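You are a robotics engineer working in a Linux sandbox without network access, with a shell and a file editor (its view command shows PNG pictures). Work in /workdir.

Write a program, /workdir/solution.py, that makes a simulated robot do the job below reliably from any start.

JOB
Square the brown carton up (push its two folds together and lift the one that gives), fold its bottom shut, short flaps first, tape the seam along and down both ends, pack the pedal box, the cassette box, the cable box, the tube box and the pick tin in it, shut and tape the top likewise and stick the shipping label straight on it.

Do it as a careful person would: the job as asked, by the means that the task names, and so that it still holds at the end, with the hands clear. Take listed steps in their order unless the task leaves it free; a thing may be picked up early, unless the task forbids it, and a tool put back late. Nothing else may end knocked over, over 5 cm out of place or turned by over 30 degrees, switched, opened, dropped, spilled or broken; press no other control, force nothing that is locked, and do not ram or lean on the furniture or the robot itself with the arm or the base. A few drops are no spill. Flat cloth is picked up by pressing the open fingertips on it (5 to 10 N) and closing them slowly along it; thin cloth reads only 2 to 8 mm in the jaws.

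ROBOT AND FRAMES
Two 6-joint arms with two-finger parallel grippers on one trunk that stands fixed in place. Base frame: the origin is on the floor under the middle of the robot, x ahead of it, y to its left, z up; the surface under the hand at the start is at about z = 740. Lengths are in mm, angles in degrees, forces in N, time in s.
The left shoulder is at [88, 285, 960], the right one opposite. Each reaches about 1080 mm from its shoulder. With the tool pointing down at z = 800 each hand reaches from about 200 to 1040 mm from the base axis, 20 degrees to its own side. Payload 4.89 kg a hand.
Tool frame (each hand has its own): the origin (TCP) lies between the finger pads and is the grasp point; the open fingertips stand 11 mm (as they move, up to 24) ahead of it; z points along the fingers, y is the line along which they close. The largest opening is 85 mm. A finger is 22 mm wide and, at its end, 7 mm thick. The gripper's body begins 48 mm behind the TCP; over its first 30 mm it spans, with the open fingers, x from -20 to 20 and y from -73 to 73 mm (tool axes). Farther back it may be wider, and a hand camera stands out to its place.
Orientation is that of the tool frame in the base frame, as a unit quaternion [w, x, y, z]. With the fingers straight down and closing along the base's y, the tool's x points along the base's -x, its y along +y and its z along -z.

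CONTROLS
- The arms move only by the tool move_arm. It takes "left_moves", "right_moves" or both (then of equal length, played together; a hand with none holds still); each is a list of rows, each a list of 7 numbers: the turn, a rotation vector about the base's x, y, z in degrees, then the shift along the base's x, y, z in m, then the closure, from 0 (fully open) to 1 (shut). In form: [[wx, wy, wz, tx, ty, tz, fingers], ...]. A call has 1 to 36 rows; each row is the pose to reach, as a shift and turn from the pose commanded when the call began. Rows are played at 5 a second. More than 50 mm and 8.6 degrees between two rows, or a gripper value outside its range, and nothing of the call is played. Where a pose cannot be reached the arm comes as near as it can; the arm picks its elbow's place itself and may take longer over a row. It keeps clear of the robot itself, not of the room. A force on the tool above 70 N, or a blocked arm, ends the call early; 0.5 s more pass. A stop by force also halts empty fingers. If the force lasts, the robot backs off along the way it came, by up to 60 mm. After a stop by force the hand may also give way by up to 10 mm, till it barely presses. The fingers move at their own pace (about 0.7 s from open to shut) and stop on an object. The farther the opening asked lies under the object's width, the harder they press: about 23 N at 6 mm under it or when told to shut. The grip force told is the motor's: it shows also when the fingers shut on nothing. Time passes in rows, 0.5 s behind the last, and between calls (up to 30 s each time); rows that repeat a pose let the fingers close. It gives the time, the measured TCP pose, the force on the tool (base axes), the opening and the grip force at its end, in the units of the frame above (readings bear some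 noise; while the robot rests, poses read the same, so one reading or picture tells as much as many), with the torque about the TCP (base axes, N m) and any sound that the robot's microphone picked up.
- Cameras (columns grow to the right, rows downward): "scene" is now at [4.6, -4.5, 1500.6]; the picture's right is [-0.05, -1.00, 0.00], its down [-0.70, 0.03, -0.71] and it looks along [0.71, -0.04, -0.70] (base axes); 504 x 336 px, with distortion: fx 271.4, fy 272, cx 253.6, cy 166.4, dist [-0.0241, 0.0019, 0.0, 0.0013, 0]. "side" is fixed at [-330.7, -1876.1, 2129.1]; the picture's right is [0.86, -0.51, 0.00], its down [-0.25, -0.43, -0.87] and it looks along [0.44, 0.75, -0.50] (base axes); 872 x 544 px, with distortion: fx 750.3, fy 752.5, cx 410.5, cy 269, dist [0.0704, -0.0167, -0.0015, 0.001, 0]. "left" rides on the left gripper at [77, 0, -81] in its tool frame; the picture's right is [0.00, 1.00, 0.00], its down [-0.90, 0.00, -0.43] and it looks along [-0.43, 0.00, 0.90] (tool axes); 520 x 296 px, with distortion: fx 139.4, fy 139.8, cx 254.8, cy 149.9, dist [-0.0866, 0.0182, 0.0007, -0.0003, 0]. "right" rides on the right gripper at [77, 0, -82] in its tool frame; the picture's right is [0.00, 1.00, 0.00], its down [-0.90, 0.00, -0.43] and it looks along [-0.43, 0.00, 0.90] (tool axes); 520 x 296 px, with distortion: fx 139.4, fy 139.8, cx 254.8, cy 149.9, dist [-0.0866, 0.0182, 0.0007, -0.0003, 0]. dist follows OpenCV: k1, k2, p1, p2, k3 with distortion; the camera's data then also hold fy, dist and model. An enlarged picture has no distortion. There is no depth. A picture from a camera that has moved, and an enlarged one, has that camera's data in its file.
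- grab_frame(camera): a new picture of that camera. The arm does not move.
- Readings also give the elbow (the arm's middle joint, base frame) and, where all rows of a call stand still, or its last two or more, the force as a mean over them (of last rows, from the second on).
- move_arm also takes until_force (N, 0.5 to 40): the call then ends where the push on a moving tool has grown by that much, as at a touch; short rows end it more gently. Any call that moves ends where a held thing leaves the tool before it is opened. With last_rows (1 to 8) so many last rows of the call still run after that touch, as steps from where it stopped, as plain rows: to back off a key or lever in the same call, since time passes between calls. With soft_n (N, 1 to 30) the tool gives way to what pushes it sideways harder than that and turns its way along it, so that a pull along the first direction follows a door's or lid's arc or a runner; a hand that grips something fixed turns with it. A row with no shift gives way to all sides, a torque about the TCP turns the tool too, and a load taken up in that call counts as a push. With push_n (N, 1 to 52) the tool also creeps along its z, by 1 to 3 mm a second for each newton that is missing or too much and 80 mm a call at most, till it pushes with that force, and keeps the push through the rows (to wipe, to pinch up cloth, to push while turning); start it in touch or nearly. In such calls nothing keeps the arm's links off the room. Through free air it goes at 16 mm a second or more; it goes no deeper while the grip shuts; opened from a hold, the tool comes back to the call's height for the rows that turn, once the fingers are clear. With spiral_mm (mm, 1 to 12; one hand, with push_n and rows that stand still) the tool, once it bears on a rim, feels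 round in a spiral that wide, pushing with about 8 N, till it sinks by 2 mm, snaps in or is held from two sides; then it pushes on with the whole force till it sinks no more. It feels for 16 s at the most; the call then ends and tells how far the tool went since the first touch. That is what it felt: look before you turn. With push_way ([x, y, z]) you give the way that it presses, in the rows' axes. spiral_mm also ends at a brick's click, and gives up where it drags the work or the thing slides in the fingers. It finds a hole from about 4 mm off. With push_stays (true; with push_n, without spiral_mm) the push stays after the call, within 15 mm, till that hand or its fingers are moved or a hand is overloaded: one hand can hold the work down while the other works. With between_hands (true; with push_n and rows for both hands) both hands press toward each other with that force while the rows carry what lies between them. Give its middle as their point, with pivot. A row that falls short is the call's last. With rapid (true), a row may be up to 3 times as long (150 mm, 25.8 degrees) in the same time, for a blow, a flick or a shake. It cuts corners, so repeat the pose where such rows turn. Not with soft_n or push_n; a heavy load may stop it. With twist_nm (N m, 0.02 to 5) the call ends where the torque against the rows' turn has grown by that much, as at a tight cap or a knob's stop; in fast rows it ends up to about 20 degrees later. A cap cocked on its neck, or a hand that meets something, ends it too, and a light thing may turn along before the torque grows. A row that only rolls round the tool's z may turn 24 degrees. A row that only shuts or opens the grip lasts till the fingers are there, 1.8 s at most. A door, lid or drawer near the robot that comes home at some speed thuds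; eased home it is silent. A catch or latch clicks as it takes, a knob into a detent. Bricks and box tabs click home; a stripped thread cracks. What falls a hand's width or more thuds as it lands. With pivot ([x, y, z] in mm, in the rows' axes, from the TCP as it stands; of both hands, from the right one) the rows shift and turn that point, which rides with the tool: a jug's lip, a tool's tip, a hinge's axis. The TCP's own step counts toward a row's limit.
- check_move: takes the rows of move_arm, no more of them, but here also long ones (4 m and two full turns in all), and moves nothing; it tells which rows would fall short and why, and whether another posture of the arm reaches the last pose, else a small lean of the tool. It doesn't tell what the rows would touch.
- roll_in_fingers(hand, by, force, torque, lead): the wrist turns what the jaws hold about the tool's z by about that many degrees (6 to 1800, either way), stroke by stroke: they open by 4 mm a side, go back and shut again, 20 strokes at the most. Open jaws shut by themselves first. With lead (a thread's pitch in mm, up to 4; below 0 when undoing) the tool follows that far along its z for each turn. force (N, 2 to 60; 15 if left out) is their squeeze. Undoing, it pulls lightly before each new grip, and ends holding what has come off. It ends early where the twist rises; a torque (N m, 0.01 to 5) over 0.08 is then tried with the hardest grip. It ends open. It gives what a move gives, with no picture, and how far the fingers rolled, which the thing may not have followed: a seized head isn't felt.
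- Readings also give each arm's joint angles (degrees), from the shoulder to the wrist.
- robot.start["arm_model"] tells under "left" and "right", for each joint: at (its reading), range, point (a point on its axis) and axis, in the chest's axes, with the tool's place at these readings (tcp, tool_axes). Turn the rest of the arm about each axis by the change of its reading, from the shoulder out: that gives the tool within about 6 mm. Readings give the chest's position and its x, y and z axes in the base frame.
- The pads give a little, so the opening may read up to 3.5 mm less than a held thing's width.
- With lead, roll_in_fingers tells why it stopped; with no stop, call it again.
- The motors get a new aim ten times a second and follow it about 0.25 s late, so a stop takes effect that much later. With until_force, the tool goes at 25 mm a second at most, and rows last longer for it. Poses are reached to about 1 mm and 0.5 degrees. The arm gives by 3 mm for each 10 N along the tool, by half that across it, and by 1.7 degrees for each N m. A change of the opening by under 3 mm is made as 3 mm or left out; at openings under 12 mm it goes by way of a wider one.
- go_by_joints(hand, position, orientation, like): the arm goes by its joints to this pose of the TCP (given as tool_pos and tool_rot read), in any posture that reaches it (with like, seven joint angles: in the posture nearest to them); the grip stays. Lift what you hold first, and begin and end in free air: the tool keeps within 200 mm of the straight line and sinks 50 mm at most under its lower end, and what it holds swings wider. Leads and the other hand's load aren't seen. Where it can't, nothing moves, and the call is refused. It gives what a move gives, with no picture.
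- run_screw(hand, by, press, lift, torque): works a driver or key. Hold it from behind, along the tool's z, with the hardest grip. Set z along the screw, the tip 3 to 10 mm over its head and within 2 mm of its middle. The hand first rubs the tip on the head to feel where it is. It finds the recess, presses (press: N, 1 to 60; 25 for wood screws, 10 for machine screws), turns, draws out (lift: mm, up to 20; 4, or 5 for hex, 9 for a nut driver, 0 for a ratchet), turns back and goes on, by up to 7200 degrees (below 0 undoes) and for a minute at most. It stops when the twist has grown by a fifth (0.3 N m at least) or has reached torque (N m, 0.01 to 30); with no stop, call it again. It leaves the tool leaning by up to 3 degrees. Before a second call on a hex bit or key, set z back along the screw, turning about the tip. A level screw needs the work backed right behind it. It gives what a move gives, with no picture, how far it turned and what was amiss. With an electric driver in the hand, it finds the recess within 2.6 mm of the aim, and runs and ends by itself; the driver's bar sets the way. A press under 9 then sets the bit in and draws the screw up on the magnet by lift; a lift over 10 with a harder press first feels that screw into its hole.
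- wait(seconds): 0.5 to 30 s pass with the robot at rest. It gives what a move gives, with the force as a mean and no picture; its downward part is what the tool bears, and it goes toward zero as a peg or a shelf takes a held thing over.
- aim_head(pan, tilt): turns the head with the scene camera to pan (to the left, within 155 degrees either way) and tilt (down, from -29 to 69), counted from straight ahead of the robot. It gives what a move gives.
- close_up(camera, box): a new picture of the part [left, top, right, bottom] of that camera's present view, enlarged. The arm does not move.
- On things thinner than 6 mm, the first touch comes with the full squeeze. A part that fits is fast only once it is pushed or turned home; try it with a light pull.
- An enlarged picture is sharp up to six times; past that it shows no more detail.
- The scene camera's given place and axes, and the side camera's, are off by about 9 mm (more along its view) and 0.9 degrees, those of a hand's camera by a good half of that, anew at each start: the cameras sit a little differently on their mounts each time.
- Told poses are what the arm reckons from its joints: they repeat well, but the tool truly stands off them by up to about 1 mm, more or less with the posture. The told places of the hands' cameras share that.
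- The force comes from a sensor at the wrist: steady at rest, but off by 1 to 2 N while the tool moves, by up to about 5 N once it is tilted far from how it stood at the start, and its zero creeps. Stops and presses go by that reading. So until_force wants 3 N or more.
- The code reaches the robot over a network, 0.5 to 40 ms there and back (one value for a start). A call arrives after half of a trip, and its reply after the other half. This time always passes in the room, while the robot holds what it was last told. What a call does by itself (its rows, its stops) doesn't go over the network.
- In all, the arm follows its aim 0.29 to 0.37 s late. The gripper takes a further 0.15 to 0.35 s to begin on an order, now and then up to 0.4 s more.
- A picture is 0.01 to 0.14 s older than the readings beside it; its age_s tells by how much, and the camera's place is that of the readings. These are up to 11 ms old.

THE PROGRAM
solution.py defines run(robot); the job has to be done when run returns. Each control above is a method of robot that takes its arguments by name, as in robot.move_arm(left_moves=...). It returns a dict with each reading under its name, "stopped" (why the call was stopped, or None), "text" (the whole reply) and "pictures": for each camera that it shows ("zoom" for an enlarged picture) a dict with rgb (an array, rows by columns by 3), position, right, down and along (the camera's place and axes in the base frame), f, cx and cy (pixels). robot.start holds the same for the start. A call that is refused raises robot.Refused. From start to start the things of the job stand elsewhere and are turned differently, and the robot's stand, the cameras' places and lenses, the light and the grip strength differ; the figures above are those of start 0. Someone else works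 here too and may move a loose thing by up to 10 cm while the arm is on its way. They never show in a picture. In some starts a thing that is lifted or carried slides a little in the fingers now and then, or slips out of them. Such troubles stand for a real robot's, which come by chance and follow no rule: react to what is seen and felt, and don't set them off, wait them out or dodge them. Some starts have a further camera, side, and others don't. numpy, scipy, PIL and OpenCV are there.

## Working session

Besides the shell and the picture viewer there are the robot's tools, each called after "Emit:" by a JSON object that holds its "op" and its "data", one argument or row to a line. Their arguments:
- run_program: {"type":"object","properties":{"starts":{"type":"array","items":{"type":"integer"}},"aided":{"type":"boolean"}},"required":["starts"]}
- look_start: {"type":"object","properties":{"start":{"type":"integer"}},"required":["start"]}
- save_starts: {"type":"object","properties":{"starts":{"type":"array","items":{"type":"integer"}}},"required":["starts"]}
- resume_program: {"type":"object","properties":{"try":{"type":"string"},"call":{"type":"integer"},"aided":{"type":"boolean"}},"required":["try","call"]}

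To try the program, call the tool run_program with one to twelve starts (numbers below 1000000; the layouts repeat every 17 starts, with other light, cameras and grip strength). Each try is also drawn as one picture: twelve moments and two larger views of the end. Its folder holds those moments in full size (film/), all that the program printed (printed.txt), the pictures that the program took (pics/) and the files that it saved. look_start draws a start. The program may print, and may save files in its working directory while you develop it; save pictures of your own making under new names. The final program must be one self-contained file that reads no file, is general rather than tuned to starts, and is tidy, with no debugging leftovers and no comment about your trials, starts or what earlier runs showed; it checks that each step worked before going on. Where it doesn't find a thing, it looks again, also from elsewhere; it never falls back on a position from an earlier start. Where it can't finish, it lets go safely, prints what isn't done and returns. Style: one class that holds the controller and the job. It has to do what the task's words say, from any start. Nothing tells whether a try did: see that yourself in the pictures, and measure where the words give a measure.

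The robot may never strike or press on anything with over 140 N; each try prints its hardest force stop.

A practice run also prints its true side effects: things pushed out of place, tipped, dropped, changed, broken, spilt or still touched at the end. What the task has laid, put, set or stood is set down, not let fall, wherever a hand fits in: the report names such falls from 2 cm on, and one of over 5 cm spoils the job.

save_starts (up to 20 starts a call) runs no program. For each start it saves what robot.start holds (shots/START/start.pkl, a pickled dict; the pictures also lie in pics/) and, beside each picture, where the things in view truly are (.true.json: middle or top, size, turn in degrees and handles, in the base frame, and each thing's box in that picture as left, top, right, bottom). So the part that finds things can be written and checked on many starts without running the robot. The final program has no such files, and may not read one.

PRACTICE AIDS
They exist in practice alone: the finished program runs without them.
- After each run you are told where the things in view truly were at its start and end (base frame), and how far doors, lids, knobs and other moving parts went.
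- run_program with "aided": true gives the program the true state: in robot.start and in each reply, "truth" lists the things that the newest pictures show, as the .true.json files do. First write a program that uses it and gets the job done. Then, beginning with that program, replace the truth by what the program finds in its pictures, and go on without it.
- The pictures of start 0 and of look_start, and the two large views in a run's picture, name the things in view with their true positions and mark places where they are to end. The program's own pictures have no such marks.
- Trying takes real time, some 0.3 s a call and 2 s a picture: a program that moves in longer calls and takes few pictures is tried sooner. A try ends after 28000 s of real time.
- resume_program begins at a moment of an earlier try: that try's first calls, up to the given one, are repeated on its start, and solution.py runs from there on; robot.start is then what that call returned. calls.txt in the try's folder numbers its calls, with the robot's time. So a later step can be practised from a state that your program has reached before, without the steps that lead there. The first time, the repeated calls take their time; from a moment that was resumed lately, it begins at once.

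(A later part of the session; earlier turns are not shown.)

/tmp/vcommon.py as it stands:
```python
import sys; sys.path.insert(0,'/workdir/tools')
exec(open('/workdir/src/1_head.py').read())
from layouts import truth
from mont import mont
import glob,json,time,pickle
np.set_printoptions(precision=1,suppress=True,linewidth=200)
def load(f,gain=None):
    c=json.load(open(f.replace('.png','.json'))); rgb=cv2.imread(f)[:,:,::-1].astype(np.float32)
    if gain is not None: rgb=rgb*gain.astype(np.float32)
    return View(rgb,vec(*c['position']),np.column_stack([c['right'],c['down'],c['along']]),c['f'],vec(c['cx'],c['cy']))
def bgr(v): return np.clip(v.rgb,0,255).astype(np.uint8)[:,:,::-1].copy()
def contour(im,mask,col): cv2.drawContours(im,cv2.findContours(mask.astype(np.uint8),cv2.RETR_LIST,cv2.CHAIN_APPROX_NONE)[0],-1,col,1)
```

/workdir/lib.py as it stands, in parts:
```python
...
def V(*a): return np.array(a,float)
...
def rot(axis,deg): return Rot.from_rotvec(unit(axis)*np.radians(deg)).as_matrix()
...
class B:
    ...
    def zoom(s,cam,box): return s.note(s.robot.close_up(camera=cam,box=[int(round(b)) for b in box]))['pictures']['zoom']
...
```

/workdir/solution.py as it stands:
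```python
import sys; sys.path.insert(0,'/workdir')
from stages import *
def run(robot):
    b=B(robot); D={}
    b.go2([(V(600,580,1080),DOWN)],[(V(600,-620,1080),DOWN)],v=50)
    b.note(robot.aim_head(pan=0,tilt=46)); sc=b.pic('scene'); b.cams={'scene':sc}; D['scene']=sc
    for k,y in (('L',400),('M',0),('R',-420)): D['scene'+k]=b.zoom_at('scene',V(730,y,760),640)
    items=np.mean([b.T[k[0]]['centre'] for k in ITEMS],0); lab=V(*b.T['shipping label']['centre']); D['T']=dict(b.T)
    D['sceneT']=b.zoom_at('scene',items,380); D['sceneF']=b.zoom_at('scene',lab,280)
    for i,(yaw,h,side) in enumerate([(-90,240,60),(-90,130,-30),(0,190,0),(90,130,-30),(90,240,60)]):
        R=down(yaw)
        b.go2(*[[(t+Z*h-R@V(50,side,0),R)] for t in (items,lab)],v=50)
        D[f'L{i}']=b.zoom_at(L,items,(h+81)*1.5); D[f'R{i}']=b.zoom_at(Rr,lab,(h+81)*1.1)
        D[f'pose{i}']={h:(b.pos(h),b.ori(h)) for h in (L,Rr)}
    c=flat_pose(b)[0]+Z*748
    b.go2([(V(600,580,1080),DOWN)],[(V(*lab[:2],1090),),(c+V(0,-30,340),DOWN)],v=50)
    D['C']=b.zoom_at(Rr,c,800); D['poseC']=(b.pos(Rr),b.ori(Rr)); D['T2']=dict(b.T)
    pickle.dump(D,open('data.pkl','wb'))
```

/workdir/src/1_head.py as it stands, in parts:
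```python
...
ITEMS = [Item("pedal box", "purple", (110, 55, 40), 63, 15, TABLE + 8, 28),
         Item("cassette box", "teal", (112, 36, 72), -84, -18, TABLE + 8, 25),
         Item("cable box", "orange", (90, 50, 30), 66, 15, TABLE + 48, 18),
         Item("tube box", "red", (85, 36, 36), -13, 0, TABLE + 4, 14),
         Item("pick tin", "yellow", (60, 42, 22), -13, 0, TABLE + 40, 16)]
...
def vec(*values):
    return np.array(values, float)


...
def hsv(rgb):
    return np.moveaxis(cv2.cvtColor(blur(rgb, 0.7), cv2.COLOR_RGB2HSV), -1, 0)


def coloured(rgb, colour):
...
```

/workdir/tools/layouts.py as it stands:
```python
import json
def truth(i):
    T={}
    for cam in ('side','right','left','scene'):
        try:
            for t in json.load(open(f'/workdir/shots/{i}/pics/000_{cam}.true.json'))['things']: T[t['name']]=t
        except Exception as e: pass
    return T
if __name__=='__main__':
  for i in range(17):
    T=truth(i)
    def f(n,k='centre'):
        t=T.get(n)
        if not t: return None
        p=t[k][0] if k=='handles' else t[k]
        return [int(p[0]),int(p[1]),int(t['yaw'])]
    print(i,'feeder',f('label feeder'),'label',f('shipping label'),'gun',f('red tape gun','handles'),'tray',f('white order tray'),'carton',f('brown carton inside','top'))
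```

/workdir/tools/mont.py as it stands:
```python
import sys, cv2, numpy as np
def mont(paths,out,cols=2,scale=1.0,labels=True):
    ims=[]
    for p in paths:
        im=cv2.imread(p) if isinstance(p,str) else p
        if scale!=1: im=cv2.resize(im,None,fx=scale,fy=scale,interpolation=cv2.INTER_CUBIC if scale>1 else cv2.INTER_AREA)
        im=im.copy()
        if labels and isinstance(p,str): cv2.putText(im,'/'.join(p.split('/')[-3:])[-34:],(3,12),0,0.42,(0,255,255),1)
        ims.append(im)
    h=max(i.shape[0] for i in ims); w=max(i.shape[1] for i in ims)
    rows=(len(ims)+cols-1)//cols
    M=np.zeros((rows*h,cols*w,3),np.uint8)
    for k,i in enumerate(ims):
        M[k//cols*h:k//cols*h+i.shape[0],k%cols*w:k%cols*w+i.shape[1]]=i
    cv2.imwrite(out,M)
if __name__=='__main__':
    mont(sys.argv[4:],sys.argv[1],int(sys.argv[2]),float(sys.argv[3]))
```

View /workdir/tmp/m.png

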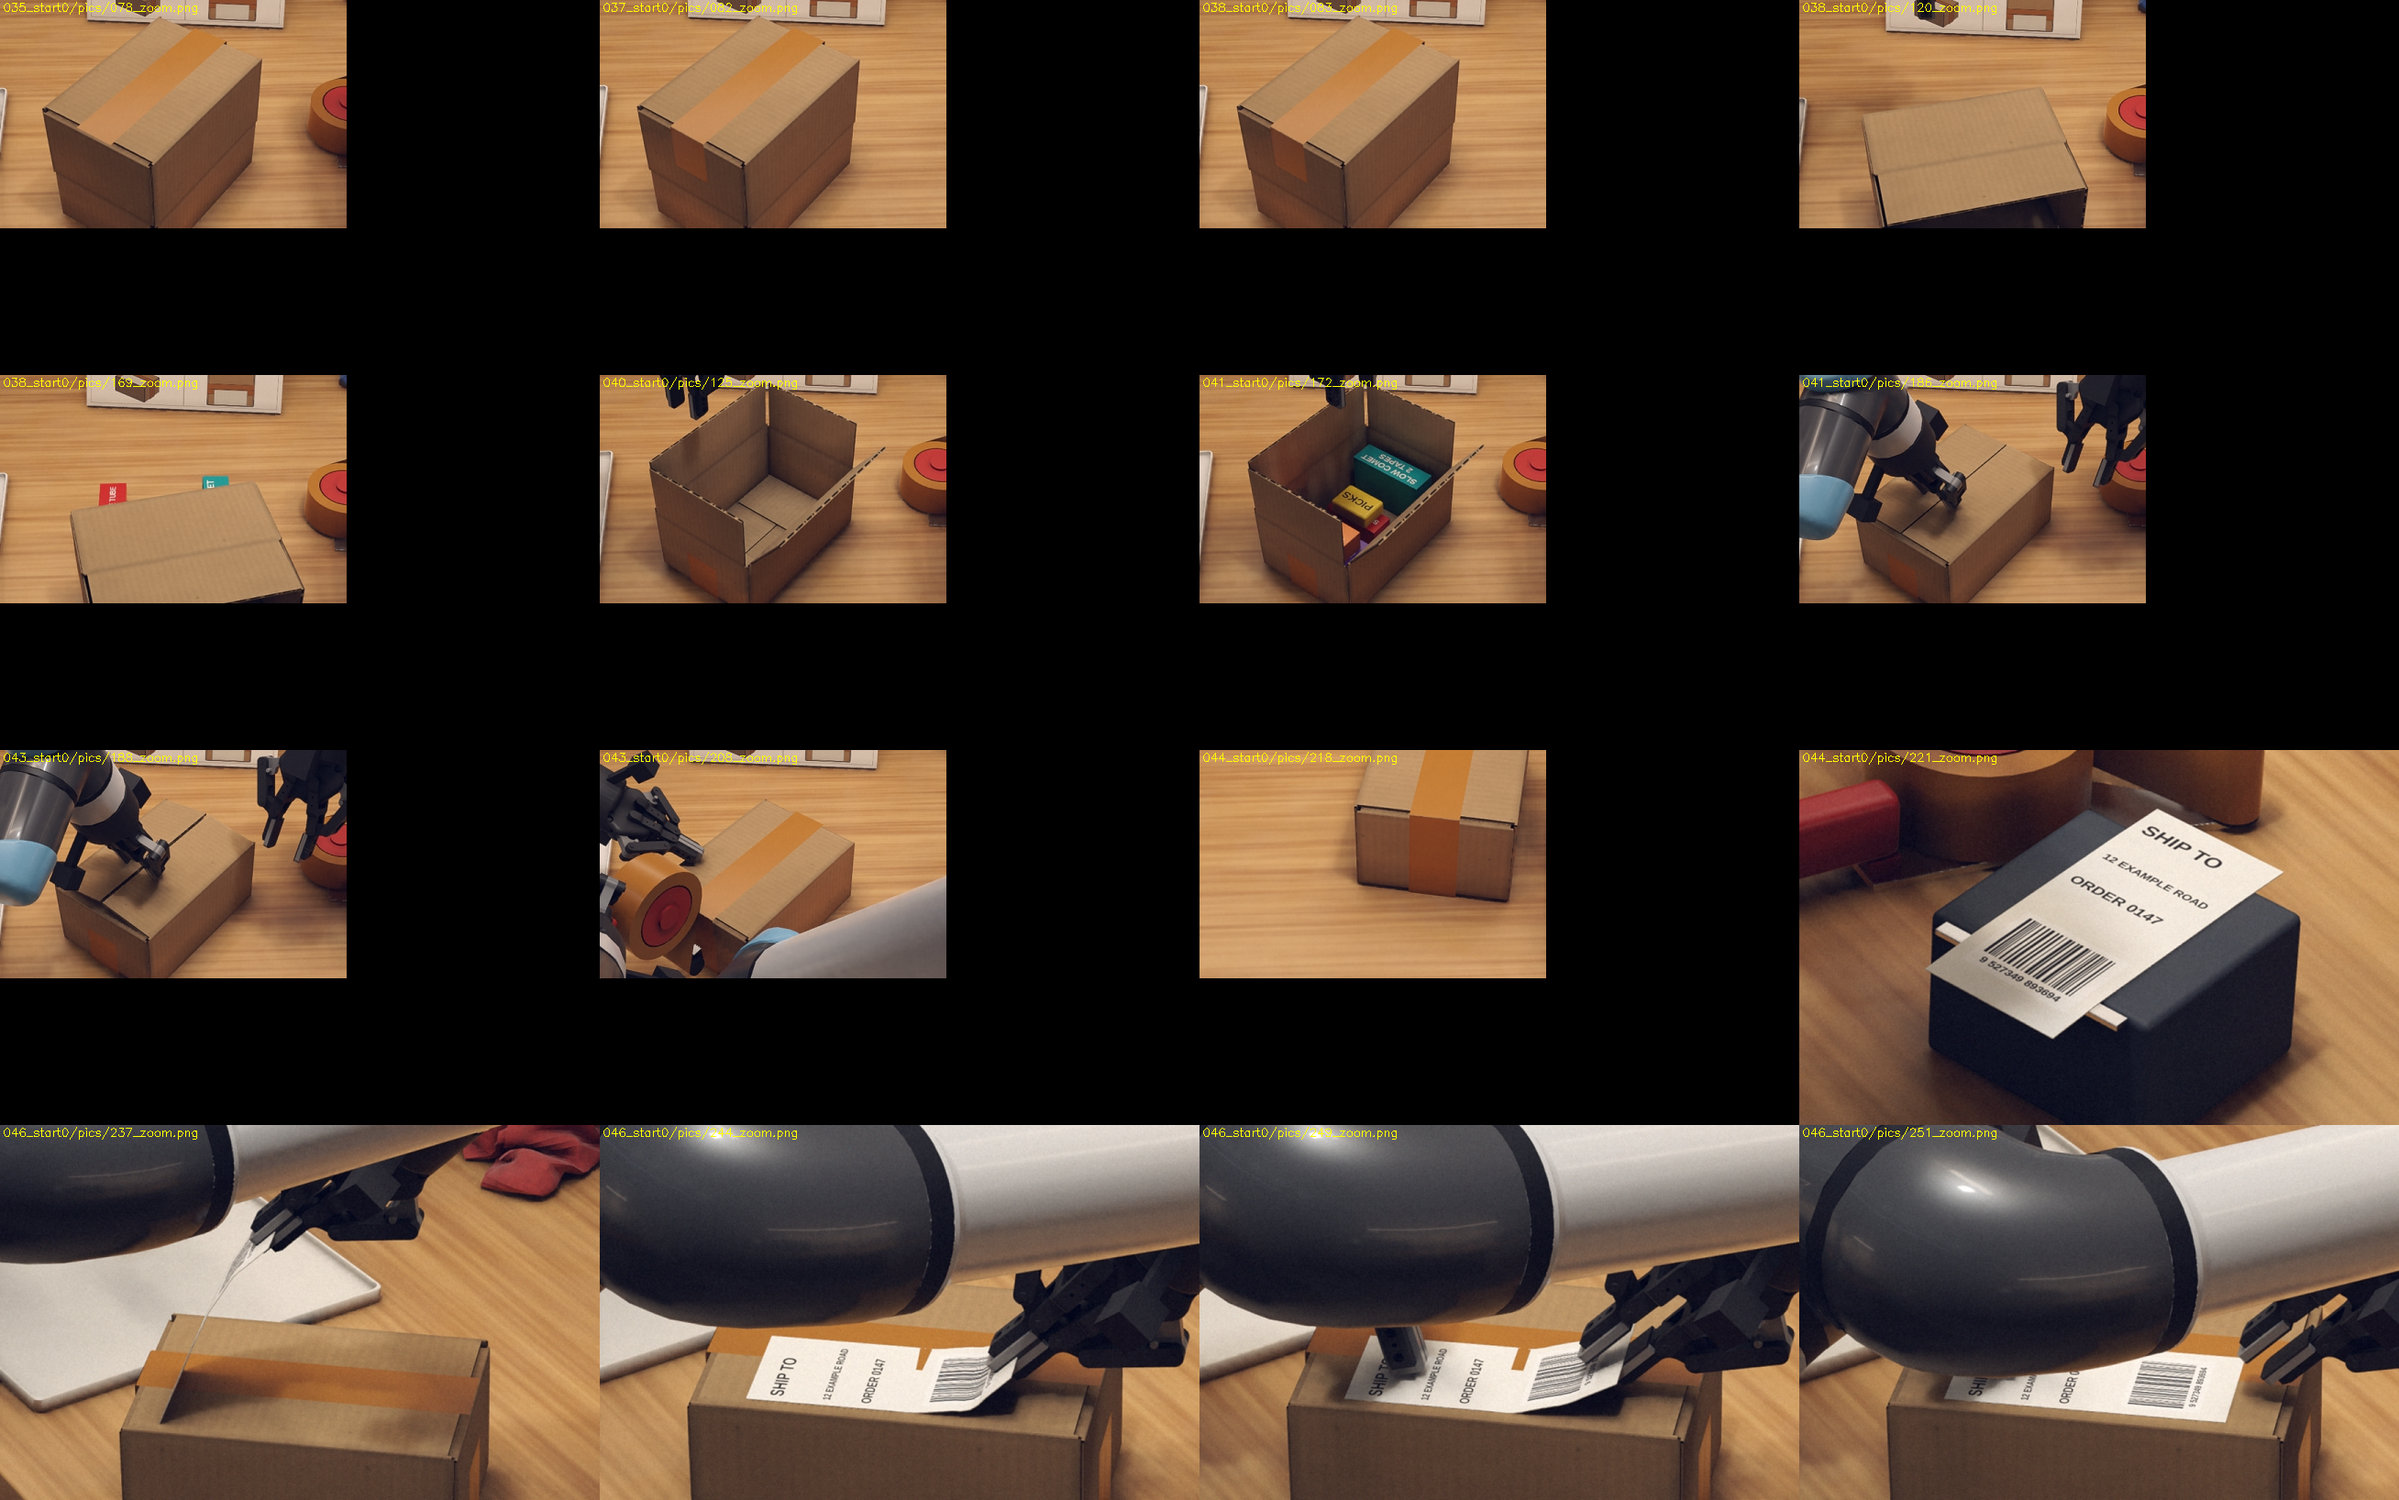

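```bash
cd /workdir && cat > /tmp/v3.py <<'E'
exec(open('/tmp/vcommon.py').read())
WOOD=vec(182,145,103)
for d in sorted(glob.glob('/workdir/runs/047*')):
    F=sorted(glob.glob(d+'/pics/*zoom.png')); D=pickle.load(open(d+'/data.pkl','rb')) if glob.glob(d+'/data.pkl') else None
    if D: print('moved',[(k,np.round(vec(*t['centre'])-D['T'][k]['centre'])) for k,t in D['T2'].items() if 'centre' in t and k in D['T'] and np.linalg.norm(vec(*t['centre'])-D['T'][k]['centre'])>2])
    v=load(F[1]); w=np.median(v.rgb[coloured(v.rgb,'wood')],0); gain=WOOD/w
    S=[load(f,gain) for f in F[:5]]; H,Sa,Va=hsv(S[3].rgb)
    m=(Sa<.25)&(Va>120); print(d,'tray',np.median(S[3].rgb[m],0), 'wood h',np.percentile(H[coloured(S[3].rgb,'wood')],[2,50,98]),'s',100*np.percentile(Sa[coloured(S[3].rgb,'wood')],[2,50,98]))
    for it,pts in zip(ITEMS,[0]*5): pass
S=[load(f,WOOD/vec(191,147,98)) for f in sorted(glob.glob('/workdir/runs/047_start25/pics/*zoom.png'))[:5]]
H,Sa,Va=hsv(S[3].rgb)
for n,(x,y) in dict(orange_top=(110,212),orange_side=(90,258),orange_side_low=(150,284),orange_end=(190,265),tin_top=(322,245),tin_side=(275,303),tin_end=(320,285),red_side=(405,165),red_front=(355,185),purple_side=(325,120),teal_side=(200,180),tray=(240,250),shadow=(150,297)).items():
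    print(n,round(H[y,x]),round(Sa[y,x],2),round(Va[y,x]))
E
python3 /tmp/v3.py
```

```text
/workdir/runs/047_start18 tray [181.  178.6 172. ] wood h [25.7 33.2 35.4] s [37.9 48.1 56.5]
moved []
/workdir/runs/047_start21 tray [171.3 163.9 158.3] wood h [23.9 32.  35. ] s [34.2 47.6 55.5]
/workdir/runs/047_start25 tray [177.2 172.6 167.1] wood h [24.  31.9 35.9] s [35.9 49.5 59.2]
/workdir/runs/047_start31 tray [167.9 161.9 158.2] wood h [22.9 32.3 37.7] s [35.1 45.8 62. ]
orange_top 27 0.84 200
orange_side 17 0.65 151
orange_side_low 14 0.58 139
orange_end 17 0.73 141
tin_top 49 0.66 215
tin_side 41 0.64 133
tin_end 32 0.07 139
red_side 359 0.32 119
red_front 354 0.71 114
purple_side 267 0.51 82
teal_side 181 0.5 95
tray 27 0.04 195
shadow 23 0.06 157
```

```bash
cd /workdir && python3 - <<'E'
import sys; sys.path.insert(0,'tools')
from layouts import truth
import numpy as np, cv2
from mont import mont
from lib import rot,Z,V
ims=[]
for i in range(17):
    T=truth(i); im=np.full((300,480,3),255,np.uint8); s=1/3
    def px(p): return (int(240-p[1]*s),int(300-(p[0]-300)*s))
    def rect(c,yaw,a,b,col):
        R=rot(Z,yaw); P=[px(V(c[0],c[1],0)+R@V(x*a/2,y*b/2,0)) for x,y in((1,1),(1,-1),(-1,-1),(-1,1))]; cv2.polylines(im,[np.array(P)],True,col,1)
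    if i==0: print({k:(t.get('size'),t.get('yaw')) for k,t in T.items() if 'flap' not in k and 'wall' not in k})
    for k,t in T.items():
        if 'carton' in k or 'gun' in k or 'size' not in t: continue
        c=t.get('centre',t.get('top')); rect(c,t['yaw'],t['size'][0],t['size'][1],(0,0,0))
    t=T['brown carton inside']; R=rot(Z,t['yaw']+90); c=V(*t['top'][:2],0)+R@V(45,-75,0); rect(c,t['yaw']+90,252,368,(0,100,200))
    t=T['red tape gun']; h=V(*t['handles'][0]); R=rot(Z,t['yaw']); rect(h,t['yaw'],125,20,(0,0,255)); cv2.circle(im,px(h+R@V(128,29,0)),int(53*s),(0,0,255)); cv2.circle(im,px(h+R@V(233,-33,0)),4,(0,0,255))
    rect((705,-20),50,156,228,(0,180,0)); cv2.putText(im,str(i),(5,20),0,.6,(0,0,0)); cv2.rectangle(im,(0,0),(479,299),(200,200,200))
    ims.append(im)
mont(ims,'tmp/m.png',4,0.85)
E
```

```text
{'pedal box': ([110.0, 55.0, 40.0], -84.0), 'brown carton inside': ([208.0, 138.0], -93.0), 'cassette box': ([112.0, 36.0, 72.0], -89.0), 'cable box': ([90.0, 50.0, 30.0], -83.0), 'tube box': ([85.0, 36.0, 36.0], 1.0), 'pick tin': ([60.0, 42.0, 22.0], 7.0), 'shipping label': ([70.0, 160.0, 0.0], -74.0), 'red tape gun': ([307.0, 125.0, 58.0], -5.0), 'white order tray': ([240.0, 300.0, 12.0], -87.0), 'label feeder': ([120.0, 118.0, 75.0], -74.0)}Traceback (most recent call last):
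  File "<stdin>", line 17, in <module>
KeyError: 'red tape gun'
```

View /workdir/tmp/m.png

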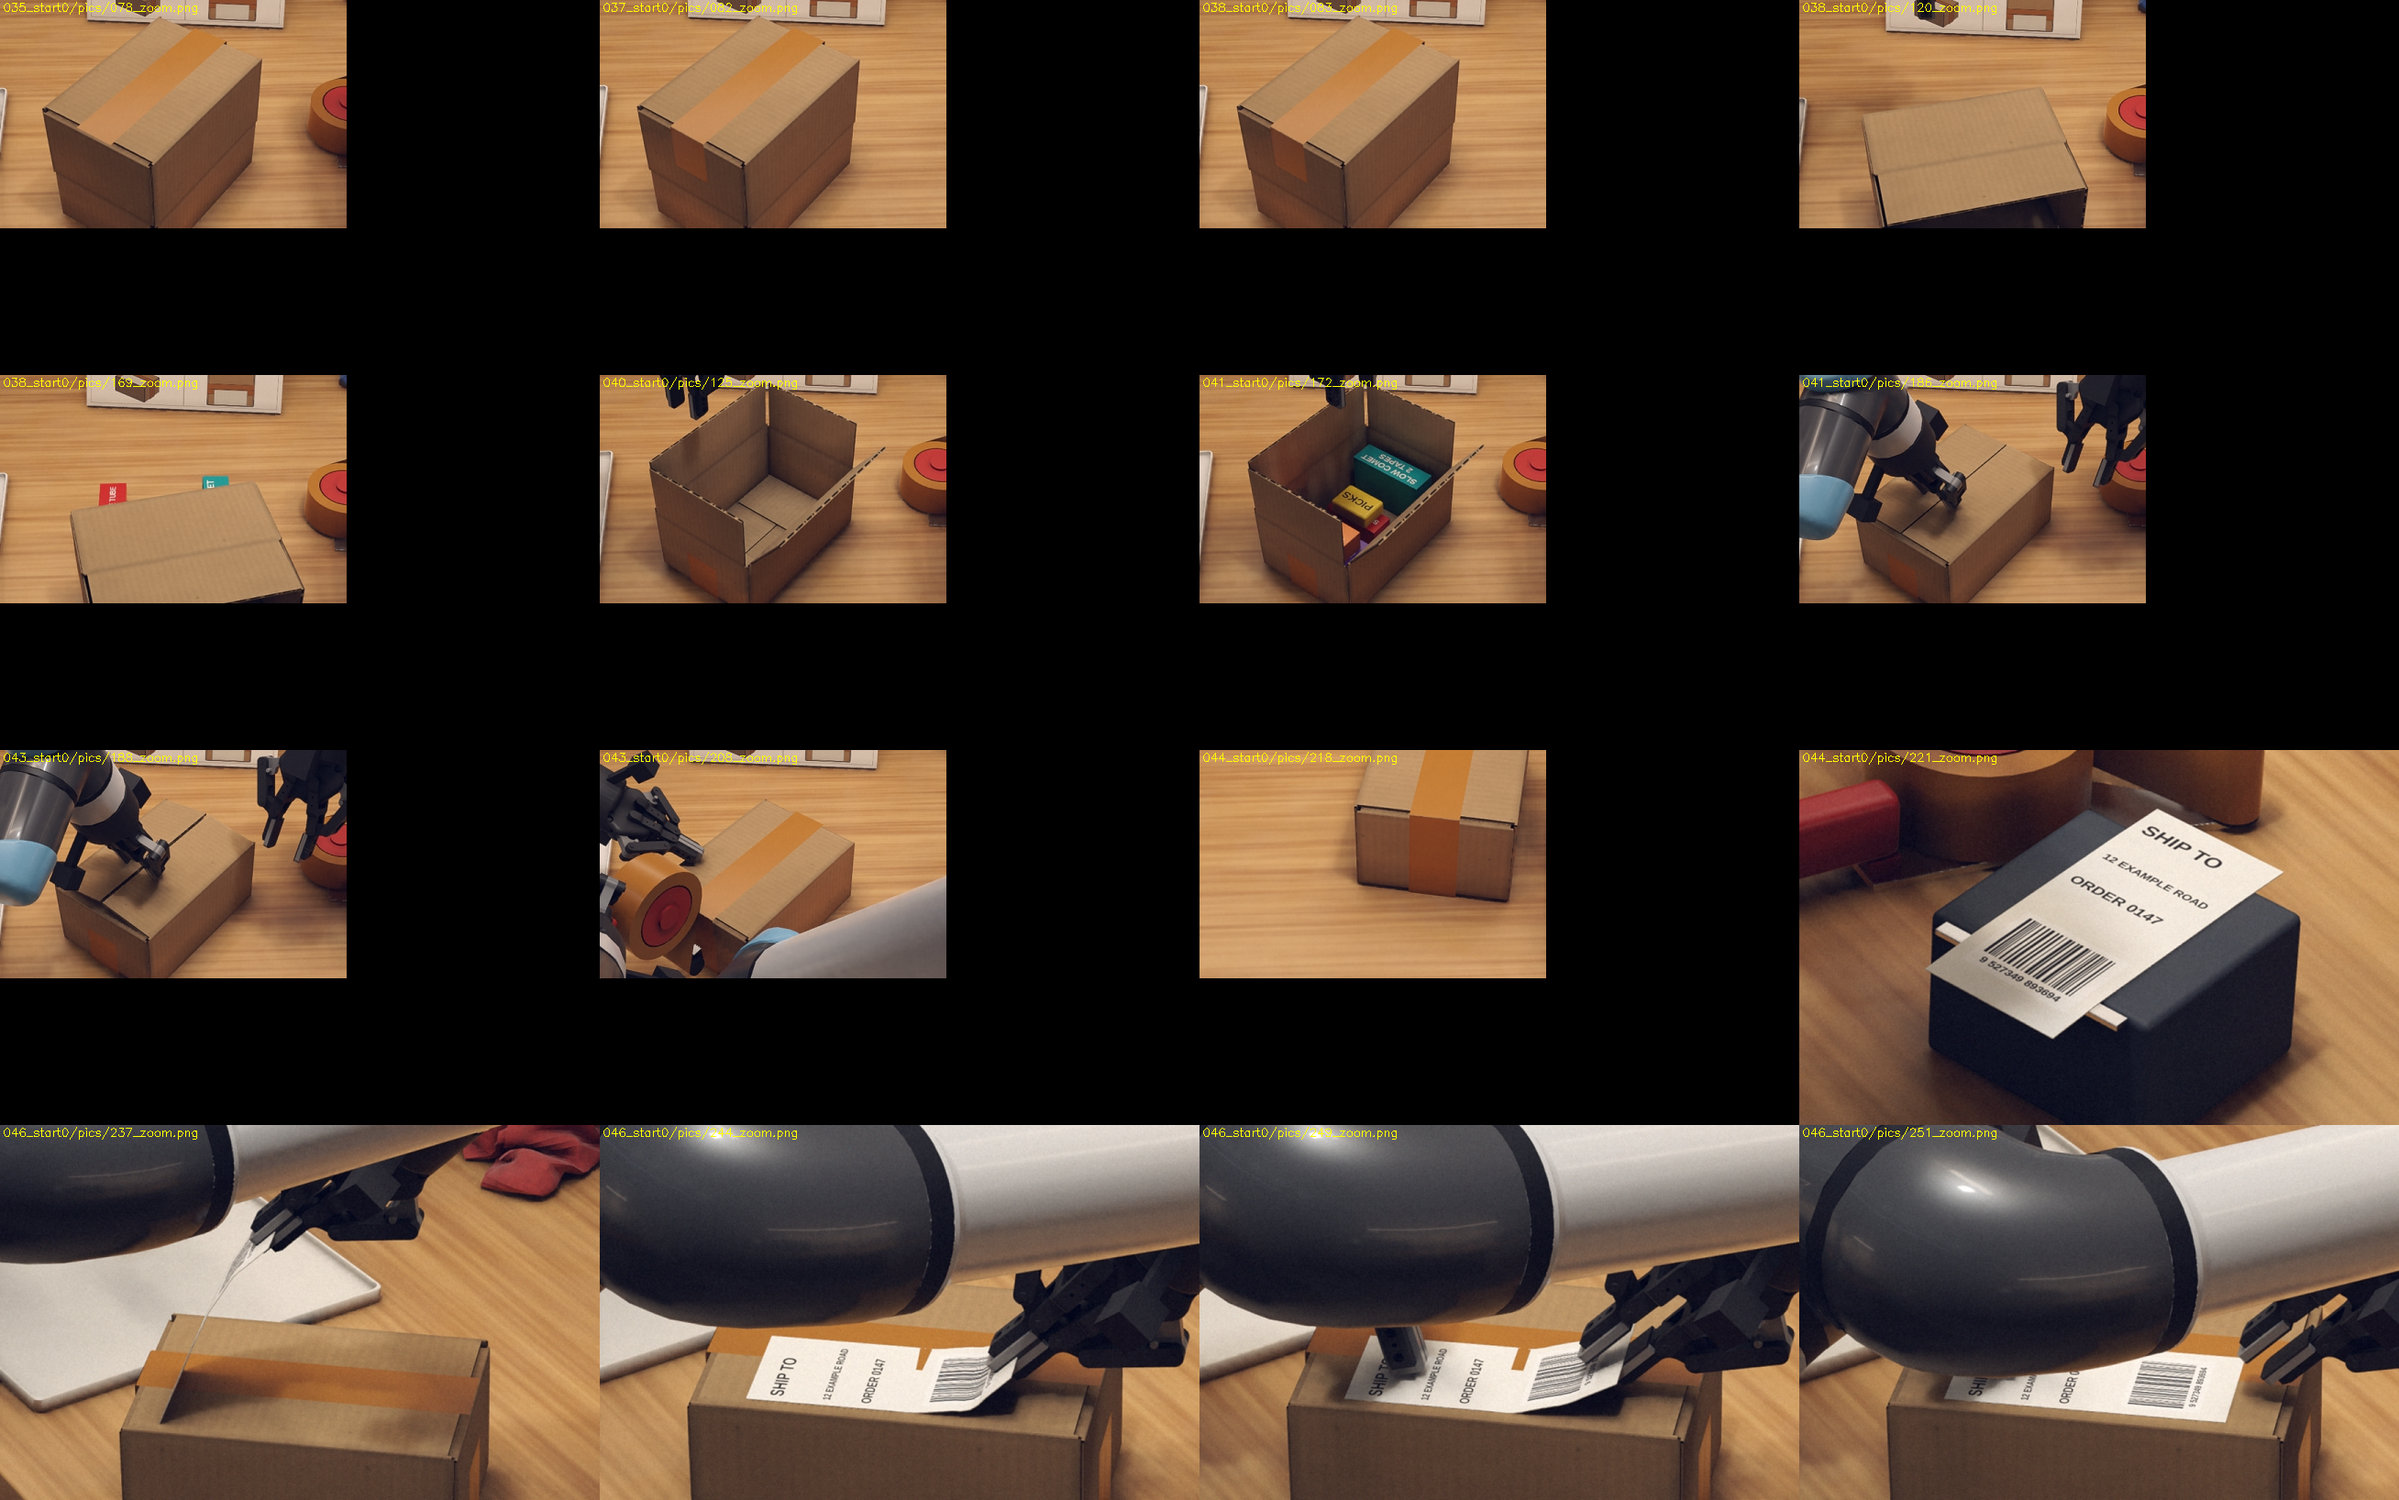

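```bash
cd /workdir; sed -i 's/^def mont(paths,out,cols=2,scale=1.0,labels=True):/def mont(paths,out,cols=2,scale=1.0,labels=True):/' tools/mont.py; for r in 034 037 038 041 043 045 046; do echo "== $r"; tail -n +3 runs/${r}_start0/solution.py | cut -c1-260; done
```

```text
== 034
def run(robot,b=None,c=V(700,0,0),H=913):
    if b is None: b=B(robot)
    b.cams=pickle.load(open('/workdir/shots/0/start.pkl','rb'))['pictures']
    b.g[L]=b.g[Rr]=0; cc=V(700,0,887); yaw=50; Rz=rot(Z,yaw)
    for h in (L,Rr): b.p[h],b.R[h],_=hold_pose(h,cc,0,30,110)
    overfold(b,cc,0)
    carry(b,cc,0,30,c+Z*880,0,30,n=2); carry(b,c+Z*880,0,30,c+Z*866,0,30,n=3); let_go(b,c+Z*866,0,30); b.carton(1)
    carry(b,c+Z*866,0,30,c+Z*866,0,-20,gap=140); carry(b,c+Z*866,0,-20,c+Z*866,0,-20,n=1)
    carry(b,c+Z*866,0,-20,c+Z*872,0,-20,n=1); carry(b,c+Z*872,0,-20,c+Z*872,yaw,-20);  carry(b,c+Z*872,yaw,-20,c+Z*866,yaw,-20,n=2); let_go(b,c+Z*866,yaw,-20)
    c=V(*b.T['inside']['top'][:2],0); print(c,b.T['inside'])
    shut2(b,c,yaw,H); c=V(*b.T['inside']['top'][:2],0); print(c,b.T['inside']); yaw=b.T['inside']['yaw']+90
    g=take_gun(b,(V(661,-276,769),rot(Z,-5)))
    tape(b,c+Z*(H+8),yaw,g)
if __name__=='__main__':
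    from kin import *
    for c,H in ((V(700,0,0),913),(V(735,20,0),913),(V(735,-40,0),842)):
        print('=====',c,H)
        b=fake({h:[hold_pose(h,V(700,0,887),0,30,110)] for h in (L,Rr)}); b.T['inside']=dict(top=list(c),yaw=-40); run(None,b,c,H)
== 037
def run(robot,b=None):
    if b is None: b=B(robot)
    b.g[Rr]=G(8); b.g[L]=1; g=gun_grip(45,48,2); top=V(689,4,921); yaw=51; Rz=rot(Z,yaw)
    def P(y,z,l): return tool_of(gun_at(top+Rz@V(0,y,z),yaw,l),g)
    b.p[Rr],b.R[Rr]=P(108,10,42); b.p[L],b.R[L],_=side_hold(top,yaw,-5); F0=V(0.6,-0.9,-3.4)+Rz@V(.1,1.6,-.9)
    def rep(t): print(t,'F',Rz.T@(b.F(Rr)-F0),'L',Rz.T@b.F(L),Rz.T@(b.pos(L)-top),Rz.T@(V(*b.T['inside']['top'])-top),b.T['inside']['yaw'],b.T['back bottom flap']['now'],[l for l in b.r['text'].split('\n') if 'heard' in l])
    b.go(L,side_hold(top,yaw,-9)); rep('hold')
    for w in ((116,9,45),(124,9,48),(130,4,52),(130,-6,52),(122,-8,52),(122,-20,52),(122,-40,52),(122,-62,52)):
        b.go(Rr,P(*w),v=4); rep(w)
    for l in (48,45,42,39,36):
        b.go(Rr,P(122,-62,l),w=1.5); rep(l)
        if 'snap' in b.r['text']: break
    b.go(Rr,P(150,-58,l+3),v=10); rep('off')
    b.go(L,(b.p[L]+V(30,60,60),),(V(740,330,1050),down(0)))
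    b.go(Rr,P(150,60,35),P(0,80,10),P(-120,80,-5),(V(720,-330,1050),))
    b.cams=pickle.load(open('/workdir/shots/0/start.pkl','rb'))['pictures']; b.zoom_at('scene',top-Z*40,420)
== 038
def run(robot,b=None,c2=V(700,0,0)):
    if b is None: b=B(robot)
    b.cams=pickle.load(open('/workdir/shots/0/start.pkl','rb'))['pictures']
    b.g[Rr]=G(8); b.g[L]=1; g=gun_grip(45,48,2)
    put_gun(b,(V(661,-276,769),rot(Z,-5)),g)
    flip(b,V(692,9,0),52,c2,50)
    c=V(*b.T['inside']['top'][:2],0); yaw=(b.T['inside']['yaw']+90)%180; print(b.T['inside'])
    splay(b,c,yaw); b.zoom_at('scene',c+Z*850,450)
    c=V(*b.T['inside']['top'][:2],0); yaw=(b.T['inside']['yaw']+90)%180; print(b.T['inside'])
    pack(b,c,yaw); b.go(L,(V(700,330,1050),)); b.zoom_at('scene',c+Z*850,450)
if __name__=='__main__':
    from kin import *
    g=gun_grip(45,48,2); top=V(696,2,921)
    for c in (V(700,0,0),V(735,20,0)):
        print('===',c)
        b=fake({L:[(V(740,330,1050),down(0))],Rr:[(V(700,-276,950),down(90)),tool_of(gun_at(top,51,0),g),(V(720,-330,1050),tool_of(gun_at(top,51,-5),g)[1])]})
        for t in pickle.load(open('shots/0/start.pkl','rb'))['truth'] if 0 else json.load(open('shots/0/pics/000_scene.true.json'))['things']: b.T[t['name']]=t
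        b.T['inside']=dict(top=list(c),yaw=-40); run(None,b,c)
== 041
def run(robot,b=None):
    if b is None: b=B(robot)
    b.cams=pickle.load(open('/workdir/shots/0/start.pkl','rb'))['pictures']
    for t in json.load(open('/workdir/shots/0/pics/000_scene.true.json'))['things']:
        if 'carton' not in t['name'] and t['name'] not in b.T: b.T[t['name']]=dict(t,stamp=0)
    c,yaw=V(702,3,0),50
    splay(b,c,yaw)
    pack(b,c,yaw); b.zoom_at('scene',c+Z*850,450)
    c,yaw=pose(b)
    e=rot(Z,yaw)@Y
    b.go2([(c+e*170+Z*980,rot(Z,yaw)@rot(X,-40)@down(-90),G(40))],[(c-e*150+Z*980,rot(Z,yaw)@down(90),G(40))]); b.st('READY')
    shut2(b,c,yaw,839.5,-40); b.zoom_at('scene',c+Z*850,450); print(pose(b),b.T['inside'])
== 043
def run(robot,b=None):
    if b is None: b=B(robot)
    b.cams=pickle.load(open('/workdir/shots/0/start.pkl','rb'))['pictures']
    b.g[L]=G(40); b.pic('scene'); b.carton(); print(pose(b))
    c,yaw=pose(b); H=839.5
    b.go(L,hold_long(c,yaw,H,-5,40,40),v=5); b.st('hold'); b.carton(1)
    home=(V(662,-276,769),rot(Z,-6))
    g=take_gun(b,home); gun_in_hand(b,g); b.zoom_at(Rr,b.pos(Rr)+V(185,-45,0),150)
    tape(b,c+Z*(H+8),yaw,g); b.zoom_at('scene',c+Z*850,450); b.zoom_at('side',c+Z*850,450); b.carton()
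== 045
def tool(az,pitch,side=1): 
    z=rot(Z,az)@V(cosd(pitch),0,-sind(pitch)); return frame(z,x=rot(Z,az)@Y*side)
def run(robot,b=None):
    if b is None: b=B(robot)
    b.cams=pickle.load(open('/workdir/shots/0/start.pkl','rb'))['pictures']
    g=gun_grip(45,48,2); b.g[Rr]=G(8); b.g[L]=1
    home=(V(662,-276,769),rot(Z,-6))
    b.go(L,(b.p[L]+Z*40,),(V(700,300,1000),down(0)))
    put_gun(b,home,g); b.carton()
    lab=V(735,-451,815); az=16; u=rot(Z,az)@X; R=tool(az,25)
    tipm=lab-u*62-Z*2
    p=tipm-R[:,2]*24
    b.go(Rr,(p-u*60+Z*200,down(az-90),G(24)),(p-u*60+Z*100,R),(p-R[:,2]*45,)); b.st('before')
    b.zoom_at('side',lab,300)
    b.go(Rr,(p,),v=10); b.st('at'); b.zoom_at('side',lab,300)
    b.grip(Rr,1,4); b.st('pinched'); b.zoom_at('side',lab,300)
    for d in (10,40,100,170):
        b.go(Rr,(p+Z*d-u*d*.1,),v=6); b.st(f'lift {d}'); print(b.r['text'][-200:].split('\n')[-1],b.T.get('shipping label'),b.T.get('label feeder'))
        if d>10: b.zoom_at('side',lab+Z*d/2,380)
== 046
def tool(az,pitch,side=1): 
    z=rot(Z,az)@V(cosd(pitch),0,-sind(pitch)); return frame(z,x=rot(Z,az)@Y*side)
def run(robot,b=None):
    if b is None: b=B(robot)
    b.cams=pickle.load(open('/workdir/shots/0/start.pkl','rb'))['pictures']
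    b.g[Rr]=1; b.g[L]=1
    c,yaw=V(701.1,2.8,847.5),50; Rz=rot(Z,yaw); R=tool(140,45)
    def P(s,h,g=1): return c+Rz@V(-36,s,h)-R[:,2]*24,R,g
    def lab(t):
        x=b.T['shipping label']; print(t,Rz.T@(V(*x['centre'])-c),x['yaw']-yaw,x['tilt'],V(*x['foot_top_z'])-847.5,b.n-x['stamp'],Rz.T@b.F(Rr),Rz.T@b.F(L),pose(b))
    b.go(Rr,(V(650,-400,1040),tool(50,45)),(V(700,-200,1040),tool(100,45)),P(25,160),v=25,w=5); lab('above'); b.zoom_at('side',c+Z*60,400)
    b.go(Rr,P(25,123),v=8); lab('touch'); b.zoom_at('side',c+Z*60,400)
    for a in (50,35,20,5):
        b.go(Rr,P(80-136*cosd(a),136*sind(a)),v=8); lab(a)
        if a in (35,5): b.zoom_at('side',c+Z*30,340)
    RL=Rz@rot(X,-15)@down(-90)
    def Q(s,h): return c+Rz@V(-36,s,h)-RL[:,2]*24,RL,1
    b.go(L,Q(50,100),Q(50,15)); b.go(L,Q(50,-1),v=5); lab('left presses')
    b.go(Rr,P(-56,14,G(12))); b.grip(Rr,G(12),2); lab('open'); b.zoom_at('side',c+Z*30,340)
    b.go(Rr,P(-90,18,G(12)),v=5); lab('off'); b.zoom_at('side',c+Z*30,340)
    b.go(Rr,P(-120,80,G(12)));  lab('off2')
```

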